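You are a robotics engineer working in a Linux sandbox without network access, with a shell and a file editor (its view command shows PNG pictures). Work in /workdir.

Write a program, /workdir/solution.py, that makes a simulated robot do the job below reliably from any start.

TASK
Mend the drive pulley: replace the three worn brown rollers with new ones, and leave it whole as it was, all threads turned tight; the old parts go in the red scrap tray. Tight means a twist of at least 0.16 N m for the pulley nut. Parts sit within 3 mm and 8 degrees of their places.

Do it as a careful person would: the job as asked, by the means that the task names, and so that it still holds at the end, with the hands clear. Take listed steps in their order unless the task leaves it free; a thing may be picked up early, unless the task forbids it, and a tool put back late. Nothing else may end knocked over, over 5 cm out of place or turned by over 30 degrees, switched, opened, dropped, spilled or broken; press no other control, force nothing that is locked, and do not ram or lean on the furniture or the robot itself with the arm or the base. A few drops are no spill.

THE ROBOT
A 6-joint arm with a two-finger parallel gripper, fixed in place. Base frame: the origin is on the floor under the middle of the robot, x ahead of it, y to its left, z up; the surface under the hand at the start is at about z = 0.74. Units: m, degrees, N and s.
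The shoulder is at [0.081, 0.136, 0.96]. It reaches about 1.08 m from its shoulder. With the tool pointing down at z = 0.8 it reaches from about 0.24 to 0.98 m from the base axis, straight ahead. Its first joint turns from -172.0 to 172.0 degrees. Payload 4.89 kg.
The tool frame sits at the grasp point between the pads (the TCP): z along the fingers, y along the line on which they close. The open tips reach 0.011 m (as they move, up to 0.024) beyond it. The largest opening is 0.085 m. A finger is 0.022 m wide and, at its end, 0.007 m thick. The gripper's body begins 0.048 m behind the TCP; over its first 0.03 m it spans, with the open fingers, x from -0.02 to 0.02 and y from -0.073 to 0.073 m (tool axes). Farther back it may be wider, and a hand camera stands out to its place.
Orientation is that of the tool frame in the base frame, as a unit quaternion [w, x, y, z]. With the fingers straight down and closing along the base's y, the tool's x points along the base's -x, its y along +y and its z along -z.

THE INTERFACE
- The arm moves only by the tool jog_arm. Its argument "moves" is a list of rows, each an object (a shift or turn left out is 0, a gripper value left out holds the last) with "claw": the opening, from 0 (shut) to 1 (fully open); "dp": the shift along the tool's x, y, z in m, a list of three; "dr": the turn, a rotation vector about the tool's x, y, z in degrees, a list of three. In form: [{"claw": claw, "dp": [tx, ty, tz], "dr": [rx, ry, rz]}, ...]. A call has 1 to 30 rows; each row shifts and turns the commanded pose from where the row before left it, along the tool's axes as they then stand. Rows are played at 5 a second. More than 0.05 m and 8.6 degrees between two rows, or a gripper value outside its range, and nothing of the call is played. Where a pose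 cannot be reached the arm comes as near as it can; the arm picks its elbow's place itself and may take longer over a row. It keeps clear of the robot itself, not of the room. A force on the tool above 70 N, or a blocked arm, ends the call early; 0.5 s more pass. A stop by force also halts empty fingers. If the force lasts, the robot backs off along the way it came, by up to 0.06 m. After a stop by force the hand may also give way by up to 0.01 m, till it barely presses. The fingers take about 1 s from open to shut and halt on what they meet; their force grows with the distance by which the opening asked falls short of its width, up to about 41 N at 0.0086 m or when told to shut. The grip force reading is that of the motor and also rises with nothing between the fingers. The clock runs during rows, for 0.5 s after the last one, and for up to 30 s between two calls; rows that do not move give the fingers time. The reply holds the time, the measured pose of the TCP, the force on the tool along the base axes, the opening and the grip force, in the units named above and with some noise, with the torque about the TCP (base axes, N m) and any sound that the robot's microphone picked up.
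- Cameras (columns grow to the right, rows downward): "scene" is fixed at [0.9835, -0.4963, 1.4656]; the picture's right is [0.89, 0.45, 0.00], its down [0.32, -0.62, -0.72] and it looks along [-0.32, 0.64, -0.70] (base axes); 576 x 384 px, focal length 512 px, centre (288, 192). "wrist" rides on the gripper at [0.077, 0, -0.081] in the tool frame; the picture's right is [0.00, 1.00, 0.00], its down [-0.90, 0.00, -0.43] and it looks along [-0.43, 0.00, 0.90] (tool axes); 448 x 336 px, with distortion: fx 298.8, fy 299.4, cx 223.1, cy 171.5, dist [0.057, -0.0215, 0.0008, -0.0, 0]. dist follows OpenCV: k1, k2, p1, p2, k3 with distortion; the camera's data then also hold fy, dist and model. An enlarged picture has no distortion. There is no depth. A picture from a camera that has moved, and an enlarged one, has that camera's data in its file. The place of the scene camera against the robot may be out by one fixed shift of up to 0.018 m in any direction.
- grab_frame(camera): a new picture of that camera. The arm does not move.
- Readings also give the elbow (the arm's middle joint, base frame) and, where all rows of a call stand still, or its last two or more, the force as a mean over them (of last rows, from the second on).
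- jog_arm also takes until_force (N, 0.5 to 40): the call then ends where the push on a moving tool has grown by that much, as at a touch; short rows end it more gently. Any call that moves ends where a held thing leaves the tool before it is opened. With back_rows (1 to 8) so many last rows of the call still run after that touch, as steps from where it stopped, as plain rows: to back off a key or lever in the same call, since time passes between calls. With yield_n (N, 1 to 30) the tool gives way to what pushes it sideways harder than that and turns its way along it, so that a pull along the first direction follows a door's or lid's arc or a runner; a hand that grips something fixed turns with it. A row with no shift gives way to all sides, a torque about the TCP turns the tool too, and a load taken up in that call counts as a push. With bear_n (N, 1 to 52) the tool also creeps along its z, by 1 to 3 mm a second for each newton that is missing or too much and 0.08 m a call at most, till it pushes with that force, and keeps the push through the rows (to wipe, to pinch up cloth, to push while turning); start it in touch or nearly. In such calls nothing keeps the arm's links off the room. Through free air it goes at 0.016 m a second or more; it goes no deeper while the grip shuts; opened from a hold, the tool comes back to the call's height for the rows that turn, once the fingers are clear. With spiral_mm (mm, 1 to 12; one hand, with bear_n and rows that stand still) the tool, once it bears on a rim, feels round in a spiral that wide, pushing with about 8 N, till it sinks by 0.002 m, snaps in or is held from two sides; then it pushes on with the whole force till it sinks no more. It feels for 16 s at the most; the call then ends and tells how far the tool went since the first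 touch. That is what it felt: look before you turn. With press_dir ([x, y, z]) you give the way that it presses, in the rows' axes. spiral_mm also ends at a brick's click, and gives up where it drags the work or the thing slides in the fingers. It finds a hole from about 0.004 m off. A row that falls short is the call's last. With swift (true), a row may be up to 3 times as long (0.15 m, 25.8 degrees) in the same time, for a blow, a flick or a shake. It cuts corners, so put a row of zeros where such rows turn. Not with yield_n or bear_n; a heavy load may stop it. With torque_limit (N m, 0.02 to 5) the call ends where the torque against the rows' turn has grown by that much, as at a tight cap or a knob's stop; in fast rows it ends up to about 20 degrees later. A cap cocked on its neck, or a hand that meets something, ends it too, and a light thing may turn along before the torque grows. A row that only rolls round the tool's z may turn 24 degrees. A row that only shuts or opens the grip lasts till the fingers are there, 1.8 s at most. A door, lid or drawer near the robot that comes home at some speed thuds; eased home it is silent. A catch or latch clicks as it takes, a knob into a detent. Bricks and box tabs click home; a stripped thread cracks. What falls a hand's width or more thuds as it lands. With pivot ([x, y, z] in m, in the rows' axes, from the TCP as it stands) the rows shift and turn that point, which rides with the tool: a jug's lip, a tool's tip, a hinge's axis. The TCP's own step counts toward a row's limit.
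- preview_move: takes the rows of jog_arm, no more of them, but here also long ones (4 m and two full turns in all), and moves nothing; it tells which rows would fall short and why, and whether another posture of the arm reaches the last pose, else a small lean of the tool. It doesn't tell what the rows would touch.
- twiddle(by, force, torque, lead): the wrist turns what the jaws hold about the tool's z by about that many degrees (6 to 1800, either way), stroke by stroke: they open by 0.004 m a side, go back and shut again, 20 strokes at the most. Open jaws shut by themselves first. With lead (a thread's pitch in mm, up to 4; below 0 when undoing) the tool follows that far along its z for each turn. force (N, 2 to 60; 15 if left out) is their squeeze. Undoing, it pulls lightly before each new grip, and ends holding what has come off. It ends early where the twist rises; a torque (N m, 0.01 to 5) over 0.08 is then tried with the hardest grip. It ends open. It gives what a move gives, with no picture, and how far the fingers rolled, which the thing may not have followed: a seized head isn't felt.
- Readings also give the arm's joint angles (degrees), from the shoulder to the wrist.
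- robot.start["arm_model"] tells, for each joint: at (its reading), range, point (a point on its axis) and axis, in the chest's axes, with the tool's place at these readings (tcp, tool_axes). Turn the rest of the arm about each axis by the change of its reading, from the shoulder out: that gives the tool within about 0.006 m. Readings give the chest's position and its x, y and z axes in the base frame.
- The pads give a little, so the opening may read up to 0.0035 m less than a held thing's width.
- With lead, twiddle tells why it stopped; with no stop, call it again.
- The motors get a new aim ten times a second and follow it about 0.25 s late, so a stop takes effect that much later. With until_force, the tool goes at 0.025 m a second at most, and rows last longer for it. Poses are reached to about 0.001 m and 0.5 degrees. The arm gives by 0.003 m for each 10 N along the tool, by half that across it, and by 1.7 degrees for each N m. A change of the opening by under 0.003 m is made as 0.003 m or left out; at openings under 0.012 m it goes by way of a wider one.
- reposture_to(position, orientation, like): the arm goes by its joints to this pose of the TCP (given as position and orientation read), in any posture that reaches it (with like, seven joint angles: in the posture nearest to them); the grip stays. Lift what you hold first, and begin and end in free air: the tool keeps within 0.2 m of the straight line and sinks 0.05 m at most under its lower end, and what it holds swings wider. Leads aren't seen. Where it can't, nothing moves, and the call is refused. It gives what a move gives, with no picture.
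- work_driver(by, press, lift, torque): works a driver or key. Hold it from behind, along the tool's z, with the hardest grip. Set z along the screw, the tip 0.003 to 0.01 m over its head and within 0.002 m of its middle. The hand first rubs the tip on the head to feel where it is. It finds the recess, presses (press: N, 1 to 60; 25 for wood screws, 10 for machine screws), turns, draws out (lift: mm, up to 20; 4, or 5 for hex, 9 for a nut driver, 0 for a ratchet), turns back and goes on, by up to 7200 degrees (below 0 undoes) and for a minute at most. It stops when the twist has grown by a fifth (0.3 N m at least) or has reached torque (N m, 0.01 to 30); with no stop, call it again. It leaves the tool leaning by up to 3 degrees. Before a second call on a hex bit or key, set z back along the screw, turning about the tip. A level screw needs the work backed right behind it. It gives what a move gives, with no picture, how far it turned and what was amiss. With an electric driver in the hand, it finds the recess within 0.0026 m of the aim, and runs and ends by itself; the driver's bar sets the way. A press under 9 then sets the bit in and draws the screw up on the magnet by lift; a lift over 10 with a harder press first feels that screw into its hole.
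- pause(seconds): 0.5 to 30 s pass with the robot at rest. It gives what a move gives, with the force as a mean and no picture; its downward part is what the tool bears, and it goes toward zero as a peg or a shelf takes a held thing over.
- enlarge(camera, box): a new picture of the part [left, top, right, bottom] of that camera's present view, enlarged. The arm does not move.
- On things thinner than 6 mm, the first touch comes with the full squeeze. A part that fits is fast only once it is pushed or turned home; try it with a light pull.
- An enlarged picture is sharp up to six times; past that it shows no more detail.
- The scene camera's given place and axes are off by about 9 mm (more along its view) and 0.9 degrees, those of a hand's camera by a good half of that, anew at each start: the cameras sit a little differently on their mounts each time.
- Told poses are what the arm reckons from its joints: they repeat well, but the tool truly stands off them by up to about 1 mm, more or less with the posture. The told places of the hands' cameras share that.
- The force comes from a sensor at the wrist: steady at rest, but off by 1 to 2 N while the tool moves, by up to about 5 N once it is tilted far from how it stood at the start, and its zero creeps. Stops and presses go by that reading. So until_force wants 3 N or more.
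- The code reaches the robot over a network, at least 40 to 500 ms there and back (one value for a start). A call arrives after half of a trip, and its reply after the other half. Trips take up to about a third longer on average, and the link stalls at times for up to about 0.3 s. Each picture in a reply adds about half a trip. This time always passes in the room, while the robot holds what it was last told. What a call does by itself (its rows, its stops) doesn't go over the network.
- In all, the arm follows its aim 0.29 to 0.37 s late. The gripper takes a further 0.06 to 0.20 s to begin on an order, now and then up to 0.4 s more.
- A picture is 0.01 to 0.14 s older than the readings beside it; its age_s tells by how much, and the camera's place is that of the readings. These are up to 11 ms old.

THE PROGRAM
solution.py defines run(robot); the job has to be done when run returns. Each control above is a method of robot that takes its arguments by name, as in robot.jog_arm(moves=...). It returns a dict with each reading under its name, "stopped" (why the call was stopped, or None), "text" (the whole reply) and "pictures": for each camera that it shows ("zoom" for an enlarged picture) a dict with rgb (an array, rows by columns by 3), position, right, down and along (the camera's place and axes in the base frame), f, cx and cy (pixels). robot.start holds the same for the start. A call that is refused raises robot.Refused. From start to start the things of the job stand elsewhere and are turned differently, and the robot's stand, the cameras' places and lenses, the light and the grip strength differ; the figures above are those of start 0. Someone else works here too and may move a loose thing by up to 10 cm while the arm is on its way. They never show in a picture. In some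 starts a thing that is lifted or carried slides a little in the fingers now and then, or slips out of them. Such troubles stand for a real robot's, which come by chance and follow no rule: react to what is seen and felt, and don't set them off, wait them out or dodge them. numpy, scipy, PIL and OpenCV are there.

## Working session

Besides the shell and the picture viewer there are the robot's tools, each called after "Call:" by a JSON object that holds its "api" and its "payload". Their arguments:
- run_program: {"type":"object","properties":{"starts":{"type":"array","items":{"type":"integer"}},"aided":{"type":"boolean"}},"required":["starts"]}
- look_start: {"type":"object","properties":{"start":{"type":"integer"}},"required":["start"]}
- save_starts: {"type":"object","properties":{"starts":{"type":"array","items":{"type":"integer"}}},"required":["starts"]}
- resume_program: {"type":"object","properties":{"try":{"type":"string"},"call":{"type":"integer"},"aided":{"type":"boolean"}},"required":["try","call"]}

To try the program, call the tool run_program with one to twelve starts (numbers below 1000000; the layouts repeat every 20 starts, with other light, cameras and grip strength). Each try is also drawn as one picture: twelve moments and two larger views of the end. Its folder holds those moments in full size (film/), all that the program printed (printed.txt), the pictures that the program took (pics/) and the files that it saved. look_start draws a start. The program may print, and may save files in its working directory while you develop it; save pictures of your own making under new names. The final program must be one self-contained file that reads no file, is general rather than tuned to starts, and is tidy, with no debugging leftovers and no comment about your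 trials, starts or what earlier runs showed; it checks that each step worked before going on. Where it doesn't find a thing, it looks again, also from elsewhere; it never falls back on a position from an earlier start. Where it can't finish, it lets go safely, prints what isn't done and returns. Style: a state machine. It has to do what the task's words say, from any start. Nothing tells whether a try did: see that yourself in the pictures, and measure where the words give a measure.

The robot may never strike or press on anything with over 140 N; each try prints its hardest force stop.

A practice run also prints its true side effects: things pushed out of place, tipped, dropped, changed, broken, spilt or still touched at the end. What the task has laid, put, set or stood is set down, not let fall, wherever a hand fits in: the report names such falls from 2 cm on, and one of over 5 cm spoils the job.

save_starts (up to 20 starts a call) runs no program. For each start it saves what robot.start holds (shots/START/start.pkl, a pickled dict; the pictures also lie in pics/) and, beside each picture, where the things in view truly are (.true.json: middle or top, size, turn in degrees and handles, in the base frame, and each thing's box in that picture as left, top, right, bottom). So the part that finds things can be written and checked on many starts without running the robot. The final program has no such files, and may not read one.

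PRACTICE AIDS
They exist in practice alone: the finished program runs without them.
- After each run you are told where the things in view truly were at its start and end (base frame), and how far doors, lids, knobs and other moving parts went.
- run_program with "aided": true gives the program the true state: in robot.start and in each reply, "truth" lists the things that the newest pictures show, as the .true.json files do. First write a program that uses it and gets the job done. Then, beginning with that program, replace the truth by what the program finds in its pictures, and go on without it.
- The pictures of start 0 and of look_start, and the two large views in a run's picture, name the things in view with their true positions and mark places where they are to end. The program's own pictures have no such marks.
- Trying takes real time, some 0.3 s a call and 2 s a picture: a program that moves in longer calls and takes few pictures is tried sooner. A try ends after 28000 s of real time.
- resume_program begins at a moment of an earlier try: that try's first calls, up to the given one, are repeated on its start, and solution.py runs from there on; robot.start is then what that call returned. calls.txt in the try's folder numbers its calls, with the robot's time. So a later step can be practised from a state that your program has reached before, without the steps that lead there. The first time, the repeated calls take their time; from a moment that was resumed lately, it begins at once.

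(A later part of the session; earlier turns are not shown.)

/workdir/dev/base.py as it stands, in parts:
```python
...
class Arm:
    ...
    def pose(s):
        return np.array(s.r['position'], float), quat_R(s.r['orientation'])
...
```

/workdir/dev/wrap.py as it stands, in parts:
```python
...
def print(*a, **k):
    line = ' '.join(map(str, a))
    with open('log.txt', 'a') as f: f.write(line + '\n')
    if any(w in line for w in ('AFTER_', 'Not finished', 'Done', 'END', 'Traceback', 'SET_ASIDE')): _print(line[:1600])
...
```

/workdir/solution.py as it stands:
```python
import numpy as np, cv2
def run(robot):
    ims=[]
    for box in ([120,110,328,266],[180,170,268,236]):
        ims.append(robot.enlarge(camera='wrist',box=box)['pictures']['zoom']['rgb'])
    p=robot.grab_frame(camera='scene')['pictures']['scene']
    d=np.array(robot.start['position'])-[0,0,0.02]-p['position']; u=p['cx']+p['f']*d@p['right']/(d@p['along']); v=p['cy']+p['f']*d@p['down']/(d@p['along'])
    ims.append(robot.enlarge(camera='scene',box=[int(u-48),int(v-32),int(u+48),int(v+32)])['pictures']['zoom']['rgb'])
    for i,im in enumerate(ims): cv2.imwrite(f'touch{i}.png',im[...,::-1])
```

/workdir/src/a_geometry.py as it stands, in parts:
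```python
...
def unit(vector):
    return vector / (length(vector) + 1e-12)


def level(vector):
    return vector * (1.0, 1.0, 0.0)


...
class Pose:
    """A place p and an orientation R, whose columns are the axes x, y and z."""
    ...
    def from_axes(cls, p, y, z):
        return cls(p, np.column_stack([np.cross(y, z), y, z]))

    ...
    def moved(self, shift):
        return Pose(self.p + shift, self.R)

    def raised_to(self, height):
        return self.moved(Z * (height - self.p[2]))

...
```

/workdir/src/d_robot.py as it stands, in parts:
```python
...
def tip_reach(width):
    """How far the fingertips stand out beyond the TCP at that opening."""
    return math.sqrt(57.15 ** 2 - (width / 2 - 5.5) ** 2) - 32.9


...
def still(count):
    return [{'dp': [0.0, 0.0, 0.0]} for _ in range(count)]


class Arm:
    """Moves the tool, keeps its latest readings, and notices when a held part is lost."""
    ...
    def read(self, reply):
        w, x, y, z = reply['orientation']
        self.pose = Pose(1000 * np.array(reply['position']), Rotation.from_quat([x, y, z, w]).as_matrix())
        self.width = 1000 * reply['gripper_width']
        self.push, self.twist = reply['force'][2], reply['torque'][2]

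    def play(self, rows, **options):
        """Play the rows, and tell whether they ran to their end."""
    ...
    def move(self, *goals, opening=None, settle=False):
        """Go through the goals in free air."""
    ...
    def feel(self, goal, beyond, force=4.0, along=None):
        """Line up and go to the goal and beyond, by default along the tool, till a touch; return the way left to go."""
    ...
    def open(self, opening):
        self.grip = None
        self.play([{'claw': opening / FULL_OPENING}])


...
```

Call:
{"api": "resume_program", "payload": {"try": "016_start7", "call": 133, "aided": true}}

```text
start 7: the program ran to its end; ended at 257 s after 4 calls; force stops 0; side effects: none; picture: runs/017_start7/film.png
truly, at the start (base frame, m): new blue roller middle [0.539, -0.279, 0.756], turned 176.0 degrees; new blue roller middle [0.536, -0.323, 0.756], turned 176.0 degrees; new blue roller middle [0.534, -0.367, 0.756], turned 176.0 degrees; ramp plate middle [0.545, -0.52, 0.804], turned -90.0 degrees; spacer ring middle [0.545, -0.52, 0.817], turned -90.0 degrees; pulley nut middle [0.545, -0.52, 0.829], turned -90.0 degrees; red scrap tray top [0.499, -0.714, 0.744], turned -97.0 degrees; brass thumb nut middle [0.628, -0.197, 0.764], turned -90.0 degrees; brass thumb nut middle [0.628, -0.147, 0.764], turned -90.0 degrees; brass thumb nut middle [0.628, -0.097, 0.764], turned -90.0 degrees; roller board middle [0.626, -0.329, 0.745], turned -94.0 degrees; yellow air inlet middle [0.721, -0.19, 0.766], turned -90.0 degrees; pressure gauge middle [0.721, -0.13, 0.77], turned -90.0 degrees; brass thumb nut middle [0.678, -0.097, 0.764], turned -90.0 degrees; nut board middle [0.673, -0.146, 0.748], turned -90.0 degrees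; blue test plate middle [0.823, -0.143, 0.754], turned -90.0 degrees
truly, at the end (base frame, m): new blue roller middle [0.539, -0.279, 0.756], turned 176.0 degrees; new blue roller middle [0.534, -0.367, 0.756], turned 176.0 degrees; white roller middle [0.572, -0.535, 0.786], turned -30.0 degrees; white roller middle [0.545, -0.489, 0.786], turned 90.0 degrees; white roller middle [0.518, -0.535, 0.786], turned -150.0 degrees; ramp plate middle [0.701, -0.475, 0.747], turned -89.0 degrees; spacer ring middle [0.482, -0.412, 0.746], turned -90.0 degrees; pulley nut middle [0.612, -0.649, 0.746], turned -30.0 degrees; worn brown roller middle [0.545, -0.551, 0.786], turned -90.0 degrees; worn brown roller middle [0.487, -0.683, 0.754], turned -60.0 degrees; worn brown roller middle [0.518, -0.504, 0.786], turned 150.0 degrees; red scrap tray top [0.499, -0.714, 0.744], turned -97.0 degrees; roller board middle [0.626, -0.329, 0.745], turned -94.0 degrees; red scrap tray middle [0.499, -0.714, 0.754], turned -97.0 degrees; brass thumb nut middle [0.628, -0.197, 0.764], turned -90.0 degrees; nut board middle [0.673, -0.146, 0.748], turned -90.0 degrees
```

```bash
cd /workdir; ls runs/017_start7; python3 -c "
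import cv2,numpy as np
ims=[cv2.imread(f'runs/017_start7/touch{i}.png') for i in range(3)]
print([i.shape for i in ims])
ims=[cv2.resize(i,(int(i.shape[1]*450/i.shape[0]),450)) for i in ims]
cv2.imwrite('/tmp/t.png',np.hstack(ims))"; grep -n -B3 -A3 "c13[0-4] " runs/016_start7/log.txt | head -60
```

```text
calls.txt
film
film.png
pics
printed.txt
solution.py
touch0.png
touch1.png
touch2.png
[(333, 448, 3), (333, 448, 3), (384, 576, 3)]
177-246s c128 LOCATE worn roller to the tray w 24.0 z 806.5 roll -8 F -0.3 T 0.0
178-246s c128 APPROACH worn roller to the tray w 24.0 z 806.5 roll -8 F -0.3 T 0.0
179-      c129 t247.5 jog2 p[485.5 -680.4 876.3] j7 -7.5 F[0.2 -0.2 -0.3] Tz 0.01 w 24.0 
180:      c130 t250.1 jog8 p[516.9 -504.3 860.1] j7 -28.8 F[0.4 -0.5 0.3] Tz 0.04 w 18.7 
181-    s131 worn roller cov 1.00 at[517.9 -504.8 786.0] d[-0.1 -0.1 0.0] yaw -30.1 axis[-0.50 -0.87 -0.00] err[-0.1 -0.8 0.0] yaw 150 tilt 90
182:250s c131 GRASP worn roller to the tray w 18.7 z 860.1 roll -29 F 0.3 T 0.04
183:      c132 t253.3 jog9 p[517.3 -505.0 824.2] j7 -29.2 F[0.3 -0.2 0.6] Tz 0.02 w 18.7 
184:      c133 t255.1 jog7 p[517.7 -504.3 815.4] j7 -28.9 F[0.2 -0.2 0.4] Tz 0.02 w 18.7 stopped in row 5: the force on the tool changed by as much as was asked; the commanded pose now lies on the ro
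185-    feel left 6.7 off[0.4 0.2 6.7] F 0.4
186:      c134 t256.2 jog1 p[516.2 -504.7 861.3] j7 -29.0 F[0.1 -0.1 -0.1] Tz 0.0 w 18.7 
187:256s c134 LOCATE worn roller to the tray w 18.7 z 861.3 roll -29 F -0.1 T 0.0
188:256s c134 APPROACH worn roller to the tray w 18.7 z 861.3 roll -29 F -0.1 T 0.0
189-      c135 t257.8 jog3 p[517.8 -504.5 859.9] j7 -29.1 F[0.0 -0.3 0.0] Tz 0.0 w 18.7 
190-    s136 worn roller cov 1.00 at[517.7 -505.1 786.0] d[-0.2 -0.3 0.0] yaw -30.2 axis[-0.50 -0.86 -0.00] err[-0.3 -1.1 0.0] yaw 150 tilt 90
191-258s c136 GRASP worn roller to the tray w 18.7 z 859.9 roll -29 F 0.0 T 0.0
```

View /tmp/t.png

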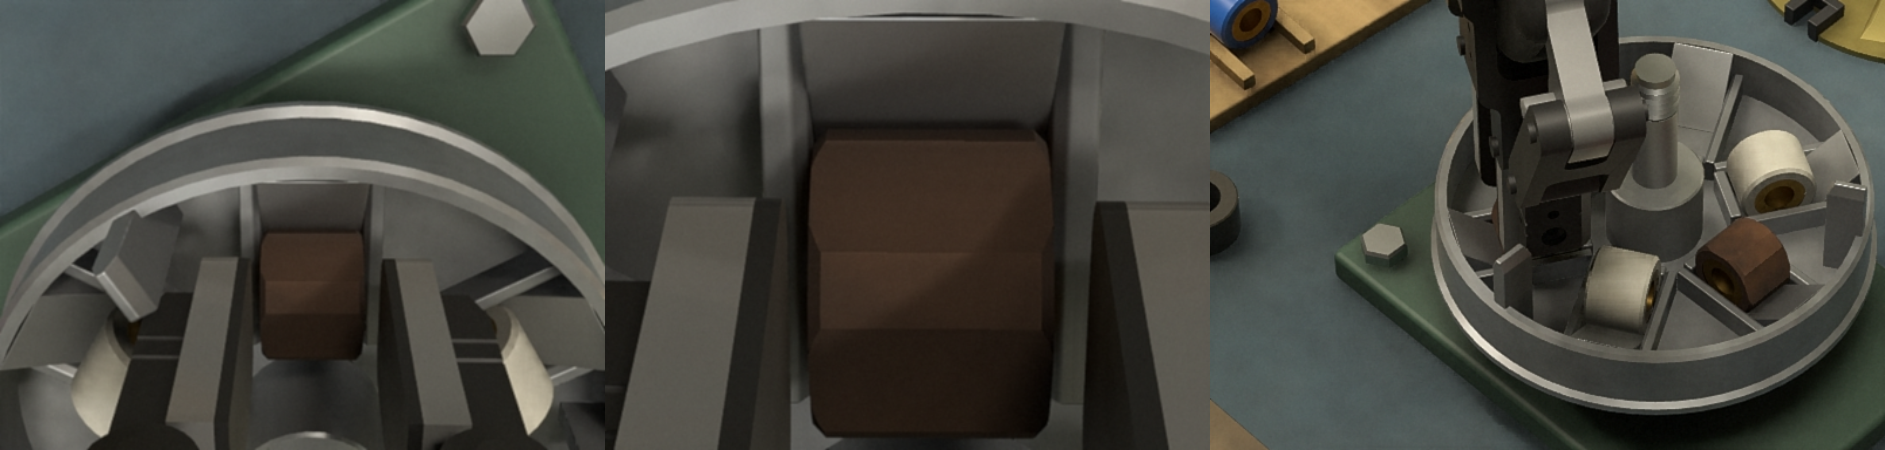

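```bash
cd /workdir; cat src/a_geometry.py src/b_parts.py src/c_vision.py src/d_robot.py > solution.py; cat >> solution.py <<'E'

def run(robot):
    arm=Arm(robot); here=arm.pose
    c=np.array([517.8,-504.9,786.0]); out=unit(level(c-np.array([545.0,-520.6,0])))
    R=Pose.from_axes(c,unit(level(here.y)),-Z)
    side=np.cross(Z,out)
    print('x.out',R.x@out,'y.side',R.y@side)
    def ft():
        r=robot.jog_arm(moves=still(2)); arm.read(r); return np.array(r['force']),np.array(r['torque'])
    for op in (17,20.5):
        arm.move(R.moved(Z*55)); arm.open(30); arm.open(op)
        for rad in (-1.5,0,1.5):
            for ax in (-1,0,1):
                g=R.moved(Z*(tip_reach(15.2)-1.5)+rad*out+ax*side)
                arm.move(g.moved(Z*20)); F0,T0=ft()
                left=arm.feel(g,0,5.0)
                s=f'op {arm.width:.1f} rad {rad} ax {ax} at r{(arm.pose.p-c)@out:.1f} t{(arm.pose.p-c)@side:.1f} left {left if left is None else round(left,1)}'
                if left is not None:
                    arm.play([{'dp':[0,0,0.003]}]); F,T=ft(); F-=F0; T-=T0
                    # contact point on the level of the line of action
                    s+=f' F r{F@out:.1f} t{F@side:.1f} z{F[2]:.1f} Tr {T@out:.2f} Tt {T@side:.2f} Tz {T[2]:.2f} left2 {(arm.pose.p-g.p)[2]:.1f} w {arm.width:.1f}'
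                print(s)
                arm.move(arm.pose.raised_to(g.p[2]+20))
E
grep -n "PULLEY\|drive pulley\|joint at" runs/016_start7/log.txt | head -12
```

```text
1:0s c0 FIND_PULLEY pulley nut to the mat w 85.2 z 1046.6 roll -41 F 0.0 T 0.0
4:    s5 drive pulley cov 0.92 at[546.2 -516.5 803.0] d[-0.2 -0.0 -0.7] yaw 29.6 axis[-0.01 0.00 1.00] err[1.2 3.5 -1.0] yaw -90 tilt 0
12:    s9 drive pulley cov 0.93 at[548.3 -522.1 802.1] d[2.0 -5.6 -1.6] yaw 29.8 axis[0.01 0.02 1.00] 
13:    s11 drive pulley cov 0.96 at[541.4 -522.5 802.2] d[-4.8 -6.0 -1.5] yaw 29.6 axis[0.01 -0.01 1.00] 
14:    s17 drive pulley cov 0.92 at[544.7 -516.6 801.9] d[-1.5 -0.1 -1.8] yaw 29.6 axis[-0.01 0.00 1.00] err[-0.3 3.4 -2.1] yaw -90 tilt 0
15:    s7 drive pulley cov 0.83 at[547.9 -524.1 804.3] d[1.7 -7.6 0.6] yaw 29.4 axis[0.01 0.01 1.00] 
16:    s13 drive pulley cov 0.85 at[540.1 -521.1 804.2] d[-6.1 -4.6 0.5] yaw 29.6 axis[0.01 -0.01 1.00] 
17:    s15 drive pulley cov 0.86 at[546.2 -515.9 804.0] d[-0.0 0.6 0.3] yaw 29.8 axis[-0.01 -0.00 1.00] 
18:    joint at[544.8 -520.4 803.7] yaw 29.7 axis[0.00 0.00 1.00] err[-0.2 -0.4 -0.3] yaw -90 tilt 0 fix[-0.03 4.86 0.13][0.33 -0.55 -0.36]
23:    joint at[544.8 -520.4 803.7] yaw 29.7 axis[0.00 0.00 1.00] err[-0.2 -0.4 -0.3] yaw -90 tilt 0 fix[-0.03 4.87 0.12][0.33 -0.55 -0.37]
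275:    joint at[533.6 -368.1 754.7] yaw -94.5 axis[0.09 0.99 -0.08] err[-0.4 -1.1 -1.3] yaw 176 tilt 90 cov[0.93 1.00]
301:    joint at[535.9 -324.4 756.4] yaw 86.3 axis[0.06 1.00 0.03] err[-0.1 -1.4 0.4] yaw 176 tilt 90 cov[0.79 0.82]
```

Call:
{"api": "resume_program", "payload": {"try": "016_start7", "call": 130, "aided": false}}

```text
start 7: the program ran to its end; ended at 384 s after 94 calls; force stops 0; side effects: none; picture: runs/018_start7/film.png
truly, at the start (base frame, m): new blue roller middle [0.539, -0.279, 0.756], turned 176.0 degrees; new blue roller middle [0.536, -0.323, 0.756], turned 176.0 degrees; new blue roller middle [0.534, -0.367, 0.756], turned 176.0 degrees; ramp plate middle [0.545, -0.52, 0.804], turned -90.0 degrees; spacer ring middle [0.545, -0.52, 0.817], turned -90.0 degrees; pulley nut middle [0.545, -0.52, 0.829], turned -90.0 degrees; red scrap tray top [0.499, -0.714, 0.744], turned -97.0 degrees; brass thumb nut middle [0.628, -0.197, 0.764], turned -90.0 degrees; brass thumb nut middle [0.628, -0.147, 0.764], turned -90.0 degrees; brass thumb nut middle [0.628, -0.097, 0.764], turned -90.0 degrees; roller board middle [0.626, -0.329, 0.745], turned -94.0 degrees; yellow air inlet middle [0.721, -0.19, 0.766], turned -90.0 degrees; pressure gauge middle [0.721, -0.13, 0.77], turned -90.0 degrees; brass thumb nut middle [0.678, -0.097, 0.764], turned -90.0 degrees; nut board middle [0.673, -0.146, 0.748], turned -90.0 degrees; blue test plate middle [0.823, -0.143, 0.754], turned -90.0 degrees
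truly, at the end (base frame, m): new blue roller middle [0.539, -0.279, 0.756], turned 176.0 degrees; new blue roller middle [0.534, -0.367, 0.756], turned 176.0 degrees; white roller middle [0.572, -0.535, 0.786], turned -30.0 degrees; white roller middle [0.546, -0.488, 0.786], turned 90.0 degrees; white roller middle [0.519, -0.535, 0.786], turned -150.0 degrees; ramp plate middle [0.701, -0.475, 0.747], turned -89.0 degrees; spacer ring middle [0.482, -0.412, 0.746], turned -90.0 degrees; pulley nut middle [0.612, -0.649, 0.746], turned -30.0 degrees; worn brown roller middle [0.545, -0.551, 0.786], turned -90.0 degrees; worn brown roller middle [0.487, -0.683, 0.754], turned -60.0 degrees; worn brown roller middle [0.518, -0.505, 0.786], turned 149.0 degrees; red scrap tray top [0.499, -0.714, 0.744], turned -97.0 degrees; roller board middle [0.626, -0.329, 0.745], turned -94.0 degrees; red scrap tray middle [0.499, -0.714, 0.754], turned -97.0 degrees; brass thumb nut middle [0.628, -0.197, 0.764], turned -90.0 degrees; nut board middle [0.673, -0.146, 0.748], turned -90.0 degrees
x.out 0.9999884783739625 y.side -0.9999884783739624
op 16.8 rad -1.5 ax -1 at r-1.7 t-1.0 left None
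op 16.8 rad -1.5 ax 0 at r-1.6 t0.4 left None
op 16.8 rad -1.5 ax 1 at r-1.6 t1.2 left None
op 16.8 rad 0 ax -1 at r-0.2 t-0.3 left None
op 16.8 rad 0 ax 0 at r-0.5 t0.6 left None
op 16.8 rad 0 ax 1 at r-0.1 t1.0 left None
op 16.8 rad 1.5 ax -1 at r1.5 t-1.1 left 8.1 F r0.2 t-0.4 z0.3 Tr 0.00 Tt 0.04 Tz 0.01 left2 5.2 w 16.8
op 16.8 rad 1.5 ax 0 at r0.8 t0.1 left 7.7 F r-2.0 t-0.3 z1.7 Tr -0.08 Tt 0.08 Tz 0.05 left2 5.6 w 16.8
op 16.8 rad 1.5 ax 1 at r0.7 t0.8 left 9.8 F r-3.1 t-1.0 z2.1 Tr 0.00 Tt 0.01 Tz 0.07 left2 7.4 w 16.8
op 20.8 rad -1.5 ax -1 at r-1.3 t-0.5 left None
op 20.8 rad -1.5 ax 0 at r-1.3 t-0.2 left None
op 20.8 rad -1.5 ax 1 at r-1.7 t0.9 left None
op 20.8 rad 0 ax -1 at r-0.1 t-1.4 left None
op 20.8 rad 0 ax 0 at r-0.3 t-0.3 left 5.6 F r-2.2 t-0.4 z2.1 Tr -0.02 Tt 0.06 Tz 0.07 left2 2.9 w 20.8
op 20.8 rad 0 ax 1 at r-0.9 t1.8 left 3.2 F r-3.1 t-0.5 z2.6 Tr 0.05 Tt -0.01 Tz 0.07 left2 1.5 w 20.8
op 20.8 rad 1.5 ax -1 at r1.3 t-0.6 left 12.6 F r-2.7 t-1.2 z2.8 Tr 0.08 Tt -0.04 Tz 0.06 left2 10.1 w 20.8
op 20.8 rad 1.5 ax 0 at r0.2 t-0.7 left 9.2 F r-4.0 t-2.3 z4.0 Tr 0.02 Tt -0.03 Tz 0.08 left2 9.1 w 20.4
op 20.8 rad 1.5 ax 1 at r0.5 t0.9 left 12.6 F r-3.5 t-3.3 z6.0 Tr 0.11 Tt -0.04 Tz 0.05 left2 12.2 w 20.4
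```

```bash
cd /workdir; sed -i 's/for op in (17,20.5)/for op in (17.5,20.5)/; s/for rad in (-1.5,0,1.5)/for rad in (-1,-2,-3,-4.5)/; s/for ax in (-1,0,1)/for ax in (-1.3,1.3)/' solution.py; tail -22 solution.py | head -12
```

```text
def run(robot):
    arm=Arm(robot); here=arm.pose
    c=np.array([517.8,-504.9,786.0]); out=unit(level(c-np.array([545.0,-520.6,0])))
    R=Pose.from_axes(c,unit(level(here.y)),-Z)
    side=np.cross(Z,out)
    print('x.out',R.x@out,'y.side',R.y@side)
    def ft():
        r=robot.jog_arm(moves=still(2)); arm.read(r); return np.array(r['force']),np.array(r['torque'])
    for op in (17.5,20.5):
        arm.move(R.moved(Z*55)); arm.open(30); arm.open(op)
        for rad in (-1,-2,-3,-4.5):
            for ax in (-1.3,1.3):
```

Call:
{"api": "resume_program", "payload": {"try": "016_start7", "call": 130, "aided": false}}

```text
start 7: the program ran to its end; ended at 374 s after 88 calls; force stops 0; side effects: none; picture: runs/019_start7/film.png
truly, at the start (base frame, m): new blue roller middle [0.539, -0.279, 0.756], turned 176.0 degrees; new blue roller middle [0.536, -0.323, 0.756], turned 176.0 degrees; new blue roller middle [0.534, -0.367, 0.756], turned 176.0 degrees; ramp plate middle [0.545, -0.52, 0.804], turned -90.0 degrees; spacer ring middle [0.545, -0.52, 0.817], turned -90.0 degrees; pulley nut middle [0.545, -0.52, 0.829], turned -90.0 degrees; red scrap tray top [0.499, -0.714, 0.744], turned -97.0 degrees; brass thumb nut middle [0.628, -0.197, 0.764], turned -90.0 degrees; brass thumb nut middle [0.628, -0.147, 0.764], turned -90.0 degrees; brass thumb nut middle [0.628, -0.097, 0.764], turned -90.0 degrees; roller board middle [0.626, -0.329, 0.745], turned -94.0 degrees; yellow air inlet middle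 [0.721, -0.19, 0.766], turned -90.0 degrees; pressure gauge middle [0.721, -0.13, 0.77], turned -90.0 degrees; brass thumb nut middle [0.678, -0.097, 0.764], turned -90.0 degrees; nut board middle [0.673, -0.146, 0.748], turned -90.0 degrees; blue test plate middle [0.823, -0.143, 0.754], turned -90.0 degrees
truly, at the end (base frame, m): new blue roller middle [0.539, -0.279, 0.756], turned 176.0 degrees; new blue roller middle [0.536, -0.323, 0.756], turned 176.0 degrees; new blue roller middle [0.534, -0.367, 0.756], turned 176.0 degrees; white roller middle [0.572, -0.535, 0.786], turned -30.0 degrees; white roller middle [0.546, -0.488, 0.786], turned 90.0 degrees; white roller middle [0.519, -0.535, 0.786], turned -150.0 degrees; ramp plate middle [0.701, -0.475, 0.747], turned -89.0 degrees; spacer ring middle [0.482, -0.412, 0.746], turned -90.0 degrees; pulley nut middle [0.612, -0.649, 0.746], turned -30.0 degrees; worn brown roller middle [0.545, -0.551, 0.786], turned -90.0 degrees; worn brown roller middle [0.487, -0.683, 0.754], turned -60.0 degrees; worn brown roller middle [0.518, -0.504, 0.786], turned 150.0 degrees; red scrap tray top [0.499, -0.714, 0.744], turned -97.0 degrees; roller board middle [0.626, -0.329, 0.745], turned -94.0 degrees; red scrap tray middle [0.499, -0.714, 0.754], turned -97.0 degrees; brass thumb nut middle [0.628, -0.197, 0.764], turned -90.0 degrees
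x.out 0.9999884783739625 y.side -0.9999884783739624
op 17.5 rad -1 ax -1.3 at r-1.2 t-1.3 left None
op 18.0 rad -1 ax 1.3 at r-0.7 t1.2 left None
op 17.5 rad -2 ax -1.3 at r-2.4 t-1.1 left 6.9 F r-0.6 t0.1 z0.3 Tr -0.02 Tt -0.10 Tz 0.01 left2 4.2 w 17.5
op 17.5 rad -2 ax 1.3 at r-2.2 t1.8 left None
op 17.5 rad -3 ax -1.3 at r-2.8 t-0.9 left None
op 17.5 rad -3 ax 1.3 at r-2.5 t0.7 left None
op 17.5 rad -4.5 ax -1.3 at r-4.7 t-0.5 left 4.8 F r0.2 t1.0 z6.4 Tr -0.03 Tt 0.01 Tz 0.00 left2 4.4 w 17.5
op 17.5 rad -4.5 ax 1.3 at r-5.2 t0.8 left 4.7 F r0.9 t-2.3 z6.9 Tr 0.18 Tt 0.03 Tz 0.02 left2 4.3 w 17.5
op 20.8 rad -1 ax -1.3 at r-1.5 t-0.8 left None
op 20.8 rad -1 ax 1.3 at r-0.9 t1.9 left None
op 20.8 rad -2 ax -1.3 at r-2.2 t-0.9 left 6.8 F r1.1 t0.9 z0.3 Tr -0.04 Tt 0.05 Tz 0.02 left2 4.5 w 20.8
op 20.8 rad -2 ax 1.3 at r-2.2 t0.9 left 6.8 F r0.2 t-0.1 z1.1 Tr -0.04 Tt -0.06 Tz 0.00 left2 4.2 w 20.8
op 20.8 rad -3 ax -1.3 at r-3.5 t-0.3 left 6.1 F r1.0 t1.5 z3.2 Tr 0.06 Tt 0.02 Tz -0.01 left2 4.6 w 20.8
op 20.8 rad -3 ax 1.3 at r-3.1 t0.6 left 7.1 F r-0.9 t-1.0 z4.5 Tr -0.01 Tt -0.04 Tz 0.03 left2 6.2 w 20.8
op 20.8 rad -4.5 ax -1.3 at r-4.8 t-1.5 left 8.4 F r-1.3 t1.3 z4.2 Tr -0.09 Tt -0.01 Tz 0.01 left2 8.1 w 20.8
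op 20.8 rad -4.5 ax 1.3 at r-4.1 t0.5 left 6.5 F r1.0 t-0.7 z4.5 Tr -0.02 Tt 0.12 Tz 0.05 left2 5.7 w 20.4
```

```bash
cd /workdir; cat dev/stat.py | head -40; for r in runs/01[2456]_*; do echo == $r; awk '/^[0-9]+s c/{st=$3" "$4" "$5} /feel left/{print st": "$3}' $r/log.txt | grep "FIT_IN\|START_NUT" | awk -F: '{a[$1]=a[$1] $2} END{for(k in a) print "  "k":"a[k]}' | sort; done
```

```text
import sys,re,glob,collections,numpy as np
C=collections.defaultdict(list)
for d in sorted(sum((glob.glob(f'/workdir/runs/{p}_*') for p in sys.argv[1:]),[])):
    L=open(d+'/log.txt').read().split('\n'); st=''; n=collections.Counter(); notes=[]
    for l in L:
        m=re.match(r'(\d+)s c(\d+) ([A-Z_]+) (.*?) w ',l)
        if m: st=m[3]; n[st]+=1; step=m[4]
        m=re.match(r'\s+s(\d+) (.*?) cov ([\d.]+)',l)
        if m:
            C[(m[2],st)].append(float(m[3]))
            if float(m[3])<0.66: notes.append(f's{m[1]} {st} {m[2]} {m[3]}')
        m=re.match(r'\s+feel left (\S+)',l)
        if m and st in('GRASP',) and m[1]!='None': notes.append(f'{st} {step} left {m[1]}')
        if m and st in('FIT_IN','SET_DOWN','START_NUT') and (m[1]=='None' or abs(float(m[1]))>1.5): notes.append(f'{st} {step} left {m[1]}')
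        if 'SOUND' in l: notes.append(l.strip()[:70])
    print(d[14:],{k.lower():v for k,v in n.items() if k in('LOCATE','GRASP','CARRY','UNSCREW','START_NUT','SCREW_ON','TIGHTEN','AFTER_SLIP','AFTER_BUMP','SET_ASIDE')},'|','; '.join(notes)[:700])
for k,v in sorted(C.items()): print(k,len(v),np.percentile(v,[0,10,50]).round(2))
== runs/012_start0
  START_NUT pulley nut: 0.0
== runs/012_start1
  START_NUT pulley nut: 0.1
== runs/012_start8
== runs/014_start2
  START_NUT pulley nut: -0.8
== runs/014_start3
  START_NUT pulley nut: 0.3
== runs/014_start4
== runs/014_start5
  START_NUT pulley nut: 0.3
== runs/014_start6
  START_NUT pulley nut: -0.4
== runs/014_start8
  START_NUT pulley nut: -1.0 1.9
== runs/015_start4
== runs/015_start7
== runs/016_start4
  FIT_IN new roller: -0.1 -0.7 -0.7
  FIT_IN ramp plate: -0.0
  FIT_IN spacer ring: -0.1
  START_NUT pulley nut: 0.0
== runs/016_start7
  FIT_IN new roller: -1.2 0.1 -1.0
  FIT_IN ramp plate: -0.5
  FIT_IN spacer ring: 0.0
  START_NUT pulley nut: -0.2
== runs/016_start9
  FIT_IN new roller: -0.8 -0.4 -2.1
  FIT_IN ramp plate: 0.1
  FIT_IN spacer ring: 13.5 7.4 13.0 13.7 -1.3
  START_NUT pulley nut: -1.6
```

```bash
cd /workdir; grep -n "spacer ring to the pulley" runs/016_start9/log.txt | head -3; awk '/LOCATE spacer ring to the pulley/{p=1} /LOCATE pulley nut to the pulley/{p=0} p' runs/016_start9/log.txt | cut -c1-200
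```

```text
352:421s c234 LOCATE spacer ring to the pulley w 37.2 z 859.1 roll 11 F -1.1 T 0.0
355:423s c236 APPROACH spacer ring to the pulley w 37.2 z 875.1 roll 11 F -0.4 T 0.01
359:426s c238 GRASP spacer ring to the pulley w 34.3 z 796.6 roll 21 F -0.2 T 0.01
421s c234 LOCATE spacer ring to the pulley w 37.2 z 859.1 roll 11 F -1.1 T 0.0
      c235 t423.3 jog7 p[762.4 -410.0 875.1] j7 11.1 F[-0.4 0.4 -0.4] Tz 0.01 w 37.2 
    s236 spacer ring cov 0.95 at[733.0 -373.9 745.3] d[0.6 -0.4 -0.0] yaw 89.7 axis[0.00 -0.00 1.00] err[0.0 0.1 -0.7] yaw -30 tilt 0
423s c236 APPROACH spacer ring to the pulley w 37.2 z 875.1 roll 11 F -0.4 T 0.01
      c237 t426.1 jog7 p[733.6 -373.8 796.6] j7 21.3 F[-0.1 0.7 -0.2] Tz 0.01 w 34.3 
    s238 spacer ring cov 1.00 at[733.1 -373.8 745.0] d[0.0 0.1 -0.4] yaw 89.7 axis[-0.01 0.02 1.00] err[0.1 0.2 -1.0] yaw -30 tilt 0
    joint at[733.3 -374.2 744.2] yaw 89.7 axis[-0.01 0.02 1.00] err[0.3 -0.2 -1.8] yaw -30 tilt 0 cov[0.92 0.99]
426s c238 GRASP spacer ring to the pulley w 34.3 z 796.6 roll 21 F -0.2 T 0.01
      c239 t428.5 jog5 p[733.4 -374.8 780.5] j7 21.2 F[0.2 0.5 0.2] Tz 0.01 w 34.3 
      c240 t430.8 jog7 p[733.3 -373.8 764.3] j7 21.3 F[0.0 0.6 0.1] Tz 0.01 w 34.3 
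    feel left None off[-0.0 0.4 -0.4] F 0.1
      c241 t432.2 jog1 p[733.3 -373.8 764.6] j7 21.8 F[-0.2 0.5 0.3] Tz 0.02 w 22.0 
432s c241 CARRY spacer ring to the pulley w 22.0 z 764.6 roll 22 F 0.3 T 0.02
      c242 t434.1 jog5 p[732.8 -373.5 876.6] j7 21.8 F[-0.1 0.4 -0.8] Tz 0.01 w 22.0 
      c243 t437.0 jog10 p[645.3 -469.8 868.1] j7 10.8 F[0.4 0.7 -0.2] Tz 0.0 w 22.0 
437s c243 ALIGN spacer ring to the pulley w 22.0 z 868.1 roll 11 F -0.2 T 0.0
    s244 spacer ring cov 0.98 at[645.4 -469.7 847.6] d[0.2 0.0 -0.0] yaw 90.5 axis[0.00 0.01 1.00] err[0.4 0.3 -2.4] yaw -29 tilt 1
437s c244 FIT_IN spacer ring to the pulley w 22.0 z 868.1 roll 11 F -0.2 T 0.0
      c245 t439.3 jog5 p[645.3 -470.1 853.4] j7 10.7 F[0.0 0.6 -0.4] Tz 0.01 w 22.0 
      c246 t440.8 jog13 p[644.7 -469.8 850.3] j7 10.7 F[1.1 -0.6 -1.3] Tz 0.0 w 22.0 stopped in row 4: the force on the tool changed by as much as was asked; the commanded pose now lies on the ro
    feel left 13.5 off[0.0 -0.2 13.5] F -1.3
      c247 t441.8 jog1 p[644.4 -469.7 856.4] j7 10.6 F[2.4 -0.8 -1.8] Tz -0.01 w 22.0 
      c248 t443.7 jog13 p[645.5 -469.5 844.2] j7 10.7 F[0.0 -0.5 -0.2] Tz 0.0 w 22.0 stopped in row 6: the force on the tool changed by as much as was asked; the commanded pose now lies on the ro
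    feel left 7.4 off[0.0 -0.3 7.4] F -0.2
      c249 t444.7 jog1 p[645.5 -469.5 850.1] j7 10.7 F[-0.3 -2.7 -1.9] Tz -0.01 w 22.0 
      c250 t446.1 jog12 p[645.0 -469.5 849.8] j7 11.3 F[3.3 -1.3 -1.3] Tz 0.0 w 22.0 stopped in row 3: the force on the tool changed by as much as was asked; the commanded pose now lies on the ro
    feel left 13.0 off[1.1 0.6 13.0] F -1.3
      c251 t447.1 jog1 p[644.6 -469.8 855.7] j7 11.3 F[2.6 -1.6 -1.6] Tz -0.03 w 22.0 
      c252 t448.7 jog13 p[644.7 -469.6 850.5] j7 10.8 F[2.9 -3.0 -0.8] Tz 0.0 w 22.0 stopped in row 5: the force on the tool changed by as much as was asked; the commanded pose now lies on the ro
    feel left 13.7 off[0.5 -0.7 13.7] F -0.8
      c253 t449.8 jog1 p[644.5 -469.4 854.9] j7 10.8 F[5.8 -4.8 -3.0] Tz 0.0 w 22.0 
      c254 t453.1 jog13 p[644.6 -469.7 835.5] j7 10.7 F[3.1 -1.0 0.1] Tz 0.02 w 22.0 stopped in row 13: the force on the tool changed by as much as was asked; the commanded pose now lies on the r
    feel left -1.3 off[-0.5 0.7 -1.3] F 0.1
453s c254 RELEASE spacer ring to the pulley w 22.0 z 835.5 roll 11 F 0.1 T 0.02
      c255 t454.3 jog1 p[644.0 -468.5 835.4] j7 10.9 F[0.1 0.1 0.0] Tz 0.01 w 30.8 
      c256 t455.7 jog3 p[644.2 -469.8 865.2] j7 10.8 F[0.1 0.7 -0.9] Tz -0.01 w 30.8 
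    s257 spacer ring cov 1.00 at[644.1 -468.9 816.3] d[-0.7 0.5 -0.0] yaw 90.6 axis[0.00 -0.02 1.00] err[0.1 0.1 -0.7] yaw -28 tilt 0
```

```bash
cd /workdir; for r in runs/01[2456]_*; do awk '/^[0-9]+s c/{st=$3" "$4" "$5} /joint at/ && /cov\[/{print st, $0}' $r/log.txt | sed 's/joint at.*axis/axis/' ; done | sort | awk '{print}' | grep -v "^APPROACH new" | cut -c1-120; for r in runs/01[2456]_*; do awk '/^[0-9]+s c/{st=$3" "$4" "$5} /joint at/ && /cov\[/{print st, $0}' $r/log.txt | grep "new roller" | sed 's/.*err\[//; s/\].*//' | tr '\n' '|'; echo; done
```

```text
APPROACH pulley nut     axis[-0.00 0.01 1.00] err[-1.0 -0.7 0.2] yaw -30 tilt 0 cov[0.90 0.99]
APPROACH pulley nut     axis[-0.00 0.02 1.00] err[-0.2 0.0 -0.4] yaw -36 tilt 0 cov[0.91 0.98]
APPROACH pulley nut     axis[-0.01 -0.00 1.00] err[0.5 1.0 -0.3] yaw -41 tilt 0 cov[0.90 0.96]
APPROACH pulley nut     axis[-0.01 0.00 1.00] err[-0.3 0.2 0.8] yaw -34 tilt 0 cov[0.80 0.92]
APPROACH pulley nut     axis[-0.01 0.00 1.00] err[0.9 -0.4 -0.1] yaw 8 tilt 0 cov[0.70 1.00]
APPROACH pulley nut     axis[-0.01 0.01 1.00] err[-0.2 -0.2 0.3] yaw -30 tilt 0 cov[0.93 1.00]
APPROACH pulley nut     axis[-0.01 0.01 1.00] err[-0.4 -0.2 0.5] yaw -36 tilt 0 cov[0.99 0.92]
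APPROACH pulley nut     axis[-0.01 0.02 1.00] err[0.1 -1.0 -0.4] yaw -44 tilt 0 cov[0.65 0.99]
APPROACH pulley nut     axis[-0.01 0.02 1.00] err[27.2 -79.4 0.8] yaw -44 tilt 0 cov[0.92 0.12]
APPROACH pulley nut     axis[-0.01 0.03 1.00] err[-0.1 0.2 -0.9] yaw 0 tilt 0 cov[0.95 1.00]
APPROACH pulley nut     axis[-0.02 0.01 1.00] err[-0.4 -0.1 0.2] yaw -34 tilt 0 cov[0.51 0.92]
APPROACH pulley nut     axis[-0.02 0.02 1.00] err[1.0 0.7 -0.2] yaw -44 tilt 0 cov[0.89 0.99]
APPROACH ramp plate     axis[-0.00 -0.00 1.00] err[0.6 0.2 0.2] yaw -90 tilt 0 cov[0.98 0.98]
APPROACH ramp plate     axis[-0.00 -0.00 1.00] err[0.8 -0.2 -0.2] yaw -90 tilt 0 cov[0.97 0.94]
APPROACH ramp plate     axis[-0.00 0.00 1.00] err[0.7 0.7 -0.4] yaw -45 tilt 0 cov[0.98 0.98]
APPROACH ramp plate     axis[-0.00 0.01 1.00] err[0.6 0.0 -0.3] yaw -90 tilt 0 cov[0.97 0.92]
APPROACH ramp plate     axis[-0.01 -0.00 1.00] err[0.8 -0.3 -0.5] yaw -90 tilt 0 cov[0.97 0.93]
APPROACH ramp plate     axis[0.00 0.00 1.00] err[-0.2 0.2 -0.6] yaw -60 tilt 0 cov[0.98 0.96]
APPROACH ramp plate     axis[0.00 0.00 1.00] err[-0.2 0.9 -0.9] yaw -90 tilt 0 cov[0.98 0.98]
APPROACH ramp plate     axis[0.00 0.00 1.00] err[1.2 -0.6 -0.6] yaw -90 tilt 0 cov[0.98 0.97]
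APPROACH ramp plate     axis[0.00 0.01 1.00] err[-0.1 -0.9 -0.2] yaw -89 tilt 0 cov[0.98 0.96]
APPROACH ramp plate     axis[0.00 0.01 1.00] err[0.0 -0.8 -0.2] yaw -89 tilt 0 cov[0.97 0.92]
APPROACH ramp plate     axis[0.00 0.01 1.00] err[1.6 1.0 0.1] yaw -90 tilt 0 cov[0.99 0.95]
APPROACH spacer ring     axis[-0.00 0.02 1.00] err[1.1 0.1 0.0] yaw -76 tilt 0 cov[0.91 0.97]
APPROACH spacer ring     axis[-0.00 0.03 1.00] err[-0.8 -0.7 -0.5] yaw -90 tilt 0 cov[1.00 0.99]
APPROACH spacer ring     axis[-0.00 0.03 1.00] err[0.2 -0.2 -0.6] yaw -90 tilt 0 cov[1.00 0.99]
APPROACH spacer ring     axis[-0.00 0.03 1.00] err[1.1 -1.1 -1.6] yaw -89 tilt 0 cov[0.92 1.00]
APPROACH spacer ring     axis[-0.01 0.02 1.00] err[0.3 -0.2 -1.8] yaw -30 tilt 0 cov[0.92 0.99]
APPROACH spacer ring     axis[-0.01 0.03 1.00] err[0.4 0.1 -1.6] yaw -90 tilt 0 cov[0.95 1.00]
APPROACH spacer ring     axis[-0.02 0.01 1.00] err[0.2 -0.2 0.2] yaw -28 tilt 0 cov[0.85 0.99]
APPROACH spacer ring     axis[-0.03 0.08 1.00] err[27.3 -52.1 -6.4] yaw -76 tilt 0 cov[1.00 0.03]
APPROACH spacer ring     axis[-0.06 0.05 1.00] err[-78.2 -3.3 -6.8] yaw -28 tilt 0 cov[0.98 0.01]
APPROACH spacer ring     axis[0.01 0.01 1.00] err[0.0 0.3 -1.0] yaw -61 tilt 0 cov[0.91 0.97]
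APPROACH spacer ring     axis[0.02 0.01 1.00] err[-0.0 -0.1 -0.9] yaw -60 tilt 0 cov[0.93 0.95]
APPROACH spacer ring     axis[0.03 0.02 1.00] err[0.3 -0.8 -0.9] yaw -89 tilt 0 cov[0.85 0.97]
APPROACH worn roller     axis[-0.48 0.87 0.07] err[-1.3 -0.1 10.0] yaw 30 tilt 90 cov[0.78 0.88]
APPROACH worn roller     axis[0.85 0.52 0.05] err[-1.5 0.3 6.8] yaw 31 tilt 66 cov[0.77 0.73]
APPROACH worn roller     axis[0.87 0.50 -0.02] err[-1.7 -2.2 2.9] yaw 31 tilt 66 cov[0.65 0.48]
APPROACH worn roller     axis[0.88 0.48 -0.02] err[-1.6 2.5 11.0] yaw 31 tilt 66 cov[0.48 0.32]
0.3 0.5 -0.4|0.6 0.3 -0.6|0.4 -0.0 -0.6|
0.7 0.0 -1.5|-0.5 0.6 0.7|0.7 0.3 -2.5|
51.3 -500.7 -6.2|10.6 12.6 -12.4|0.9 0.4 -0.6|2.1 -2.1 0.2|-0.0 -4.7 -7.6|1.1 -3.4 -1.9|1.3 -3.6 -2.2|1.2 -4.1 -3.4|1.6 -3.0 -1.0|1.7 -3.2 -1.2|1.0 -3.4 -5.2|
2.6 0.8 -3.0|0.9 1.5 -0.6|1.0 1.7 -1.1|0.7 1.5 -1.4|
-0.2 0.3 -1.5|-0.4 0.9 -1.3|-1.1 0.5 -0.5|

0.7 0.1 -0.9|1.4 0.6 -2.2|1.5 -0.6 -2.1|
0.6 -0.3 -1.1|0.5 -0.2 -1.9|0.0 -0.0 0.3|
1.4 -0.2 -1.6|1.1 0.2 -1.0|1.3 -0.4 -1.7|


0.6 -0.3 -0.5|0.6 -0.3 -0.5|0.5 0.4 -1.0|
-0.4 -1.1 -1.3|-0.1 -1.4 0.4|0.4 -1.3 -1.6|
-0.8 0.3 -1.6|0.1 0.4 -1.6|2.2 -0.5 -5.2|
```

```bash
cd /workdir; awk '/CHECK_ALL/{p=1} p' runs/016_start4/log.txt | cut -c1-180; echo; grep -n -B12 -A40 "AFTER_SLIP" runs/016_start7/log.txt | cut -c1-200
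```

```text
578s c298 CHECK_ALL  w 31.9 z 880.9 roll -35 F 0.0 T -0.02
      c299 t579.4 jog2 p[645.3 -570.7 882.0] j7 0.1 F[0.1 0.3 -0.5] Tz -0.01 w 0.0 
      c300 t582.4 jog16 p[645.6 -569.5 859.8] j7 0.0 F[0.0 0.4 0.3] Tz 0.0 w 0.0 stopped in row 11: the force on the tool changed by as much as was asked; the commanded pose now li
    feel left -0.0 off[0.3 0.4 -0.0] F 0.3
      c301 t583.4 jog1 p[645.0 -569.9 884.6] j7 -0.5 F[-0.3 0.1 -0.4] Tz -0.01 w 0.0 
      c302 t585.9 jog8 p[571.9 -713.4 935.2] j7 -1.3 F[0.3 0.4 0.0] Tz 0.0 w 0.0 
    s303 scrap tray cov 0.93 at[618.0 -768.4 752.9] d[0.1 -0.1 0.0] yaw 111.9 axis[0.00 -0.00 1.00] err[1.0 -0.4 -1.1] yaw -68 tilt 0
    s303 worn roller cov 0.97 at[590.6 -747.3 753.8] d[-0.4 0.1 -0.0] yaw 120.3 axis[0.86 0.51 0.03] err[0.6 0.7 -0.2] yaw -60 tilt 90
    s303 worn roller cov 0.87 at[623.8 -734.4 753.8] d[-1.2 -0.3 0.0] yaw -57.4 axis[-0.84 -0.54 -0.03] err[-0.2 -0.4 -0.2] yaw 120 tilt 90
    s303 worn roller cov 0.00 at[615.3 -807.6 753.8] d[0.0 0.0 0.0] yaw 121.5 axis[0.85 0.53 0.02] err[1.3 -0.6 -0.2] yaw -60 tilt 90
      c304 t588.7 jog5 p[565.0 -742.7 875.8] j7 -2.5 F[-0.1 0.4 0.1] Tz 0.0 w 0.0 
    s305 worn roller cov 0.00 at[615.3 -807.6 753.8] d[0.0 0.0 0.0] yaw 121.5 axis[0.85 0.53 0.02] err[1.3 -0.6 -0.2] yaw -60 tilt 90
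    s306 worn roller cov 0.21 at[640.3 -806.2 749.8] d[-9.0 4.1 2.5] yaw 27.0 axis[0.89 0.46 0.00] err[26.3 0.8 -4.2] yaw -60 tilt 90
    s306 worn roller cov 0.68 at[642.1 -805.0 752.5] d[-7.1 5.3 5.2] yaw -60.0 axis[0.37 -0.65 0.67] err[28.1 2.0 -1.5] yaw -60 tilt 90
    s306 worn roller cov 0.70 at[643.1 -806.5 752.6] d[1.0 -1.6 0.1] yaw -60.0 axis[0.35 -0.65 0.67] err[29.1 0.5 -1.4] yaw -60 tilt 90
      c307 t593.1 jog8 p[540.6 -684.4 1059.9] j7 -0.6 F[-0.5 0.3 -0.1] Tz 0.0 w 85.1 
      c309 t595.1 jog3 p[532.9 -690.4 1060.1] j7 -2.3 F[-0.1 0.3 -0.1] Tz -0.01 w 85.1 
    s311 worn roller cov 0.90 at[615.4 -808.3 749.6] d[0.7 -3.8 2.2] yaw -150.0 axis[0.86 0.50 -0.00] err[1.4 -1.3 -4.4] yaw -60 tilt 90
    s311 worn roller cov 0.88 at[615.6 -808.6 749.0] d[0.2 -0.3 -0.6] yaw -150.2 axis[0.87 0.50 -0.00] err[1.6 -1.6 -5.0] yaw -60 tilt 90
595s c311 FINISH  w 85.1 z 1060.1 roll -2 F -0.1 T -0.01
      c312 t597.6 jog1 p[532.9 -690.4 1060.1] j7 -2.3 F[0.0 0.7 -0.1] Tz 0.0 w 85.1 
Done: the worn rollers are in the tray, the new ones are in, and the pulley nut is tight.
END t 597.6 bench 739.82 calls 312

358-442s c237 APPROACH ramp plate to the pulley w 84.8 z 936.0 roll 32 F 0.0 T 0.02
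359-      c238 t445.3 jog9 p[701.0 -476.1 799.1] j7 13.3 F[0.2 -0.5 0.8] Tz 0.03 w 36.7 
360-    s239 ramp plate cov 0.94 at[700.9 -475.8 747.0] d[-0.2 0.1 -0.2] yaw 30.2 axis[0.00 0.00 1.00] err[-0.1 -0.8 0.0] yaw -89 tilt 0
361-    joint at[701.0 -475.8 746.8] yaw 30.2 axis[0.00 0.01 1.00] err[0.0 -0.8 -0.2] yaw -89 tilt 0 cov[0.97 0.92]
362-445s c239 GRASP ramp plate to the pulley w 36.7 z 799.1 roll 13 F 0.8 T 0.03
363-      c240 t447.7 jog4 p[701.8 -475.9 784.2] j7 13.8 F[0.1 -0.1 0.4] Tz 0.02 w 36.7 
364-      c241 t450.0 jog7 p[700.9 -475.4 769.3] j7 13.4 F[-0.1 0.0 0.3] Tz 0.03 w 36.7 
365-    feel left None off[-0.1 0.4 0.8] F 0.3
366-      c242 t451.6 jog1 p[700.8 -475.3 769.3] j7 13.4 F[-0.4 0.7 0.5] Tz 0.06 w 28.1 
367-452s c242 CARRY ramp plate to the pulley w 28.1 z 769.3 roll 13 F 0.5 T 0.06
368-      c243 t453.3 jog5 p[701.0 -475.2 876.9] j7 13.4 F[0.1 -0.2 -0.7] Tz 0.0 w 0.0 stopped in row 5: the held thing left the tool; the commanded pose is now the measured one
369-      c244 t454.5 jog1 p[701.0 -475.2 877.2] j7 13.4 F[0.3 0.0 -0.6] Tz 0.0 w 0.0 
370:454s c244 AFTER_SLIP ramp plate to the pulley w 0.0 z 877.2 roll 13 F -0.6 T 0.0
371-454s c244 LOCATE ramp plate to the pulley w 0.0 z 877.2 roll 13 F -0.6 T 0.0
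372-      c245 t456.6 jog6 p[720.6 -508.7 935.4] j7 13.3 F[-0.1 0.3 -0.2] Tz 0.02 w 0.0 
373-    s246 ramp plate cov 0.98 at[701.9 -475.9 747.5] d[0.7 -0.2 -0.0] yaw 30.3 axis[-0.00 0.00 1.00] err[-0.1 -0.9 0.5] yaw -89 tilt 0
374-457s c246 APPROACH ramp plate to the pulley w 0.0 z 935.4 roll 13 F -0.2 T 0.02
375-      c247 t459.9 jog9 p[702.0 -476.0 799.6] j7 13.5 F[0.2 0.0 0.2] Tz 0.03 w 36.7 
376-    s248 ramp plate cov 0.97 at[701.7 -475.8 747.1] d[-0.2 0.1 -0.4] yaw 30.3 axis[-0.00 0.00 1.00] err[-0.3 -0.8 0.1] yaw -89 tilt 0
377-    joint at[701.9 -475.9 746.8] yaw 30.3 axis[0.00 0.01 1.00] err[-0.1 -0.9 -0.2] yaw -89 tilt 0 cov[0.98 0.96]
378-460s c248 GRASP ramp plate to the pulley w 36.7 z 799.6 roll 14 F 0.2 T 0.03
379-      c249 t462.5 jog5 p[702.0 -476.5 784.3] j7 13.5 F[0.4 0.0 0.8] Tz 0.03 w 36.7 
380-      c250 t464.8 jog7 p[702.4 -475.1 768.5] j7 13.6 F[0.1 0.6 0.7] Tz 0.03 w 36.7 
381-    feel left None off[0.5 0.8 -0.0] F 0.7
382-      c251 t466.3 jog1 p[702.3 -475.1 768.6] j7 13.6 F[-0.5 0.1 1.2] Tz 0.02 w 28.1 
383-466s c251 CARRY ramp plate to the pulley w 28.1 z 768.6 roll 14 F 1.2 T 0.02
384-      c252 t468.2 jog5 p[702.0 -475.0 878.5] j7 13.6 F[0.1 0.1 -2.4] Tz 0.01 w 28.1 
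385-      c253 t471.4 jog11 p[544.4 -520.0 869.9] j7 2.3 F[0.5 -0.2 -1.3] Tz 0.03 w 28.1 
386-471s c253 ALIGN ramp plate to the pulley w 28.1 z 869.9 roll 2 F -1.3 T 0.03
387-    s254 ramp plate cov 0.91 at[544.7 -520.6 848.2] d[-0.0 -0.2 0.1] yaw 29.9 axis[-0.00 0.00 1.00] err[-0.3 -0.6 0.2] yaw -90 tilt 0
388-471s c254 FIT_IN ramp plate to the pulley w 28.1 z 869.9 roll 2 F -1.3 T 0.03
389-      c255 t474.2 jog7 p[544.6 -520.3 841.6] j7 2.3 F[0.1 0.0 -1.7] Tz 0.03 w 28.1 
390-      c256 t477.5 jog13 p[544.9 -519.7 824.9] j7 2.7 F[0.2 -0.4 0.5] Tz 0.02 w 28.1 stopped in row 13: the force on the tool changed by as much as was asked; the commanded pose now lies on the r
391-    feel left -0.5 off[0.3 0.1 -0.5] F 0.5
392-478s c256 RELEASE ramp plate to the pulley w 28.1 z 824.9 roll 3 F 0.5 T 0.02
393-      c257 t478.9 jog1 p[544.9 -519.7 824.9] j7 2.7 F[0.1 0.2 0.1] Tz 0.03 w 37.2 
394-      c258 t480.4 jog3 p[544.9 -519.3 860.3] j7 2.7 F[0.2 0.0 -0.3] Tz 0.01 w 37.2 
395-    s259 ramp plate cov 0.95 at[545.0 -519.8 803.7] d[-0.1 0.5 -0.0] yaw 29.6 axis[-0.00 0.00 1.00] err[0.0 -0.8 -0.3] yaw -90 tilt 0
396-480s c259 LOCATE spacer ring to the pulley w 37.2 z 860.3 roll 3 F -0.3 T 0.01
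397-      c260 t483.0 jog6 p[504.0 -453.7 876.1] j7 2.7 F[-0.1 -0.5 0.2] Tz 0.01 w 37.2 
398-    s261 spacer ring cov 0.97 at[481.6 -412.6 746.0] d[0.3 -0.3 -0.0] yaw 29.1 axis[-0.00 0.02 1.00] err[-0.4 -0.6 0.0] yaw -90 tilt 0
399-483s c261 APPROACH spacer ring to the pulley w 37.2 z 876.1 roll 3 F 0.2 T 0.01
400-      c262 t485.9 jog7 p[482.0 -413.0 796.6] j7 3.5 F[0.0 -0.1 0.9] Tz 0.04 w 34.3 
401-    s263 spacer ring cov 0.99 at[481.1 -412.5 745.8] d[-0.4 0.1 -0.2] yaw 29.1 axis[-0.01 0.03 1.00] err[-0.9 -0.5 -0.2] yaw -90 tilt 0
402-    joint at[481.2 -412.7 745.5] yaw 29.0 axis[-0.00 0.03 1.00] err[-0.8 -0.7 -0.5] yaw -90 tilt 0 cov[1.00 0.99]
403-486s c263 GRASP spacer ring to the pulley w 34.3 z 796.6 roll 3 F 0.9 T 0.04
404-      c264 t488.2 jog4 p[481.4 -412.3 782.2] j7 3.5 F[0.4 -0.2 0.4] Tz 0.03 w 34.3 
405-      c265 t490.7 jog8 p[480.8 -412.8 765.5] j7 3.4 F[0.1 0.0 0.6] Tz 0.03 w 34.3 
406-    feel left None off[-0.4 -0.1 -0.5] F 0.6
407-      c266 t492.2 jog1 p[480.8 -412.7 765.5] j7 3.4 F[0.1 0.0 0.7] Tz 0.02 w 22.1 
408-492s c266 CARRY spacer ring to the pulley w 22.1 z 765.5 roll 3 F 0.7 T 0.02
409-      c267 t494.2 jog5 p[481.4 -413.3 878.5] j7 3.4 F[0.2 -0.6 -0.3] Tz 0.0 w 22.1 
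410-      c268 t497.2 jog10 p[545.2 -520.4 867.3] j7 2.3 F[0.2 -0.1 0.0] Tz 0.02 w 22.1 
```

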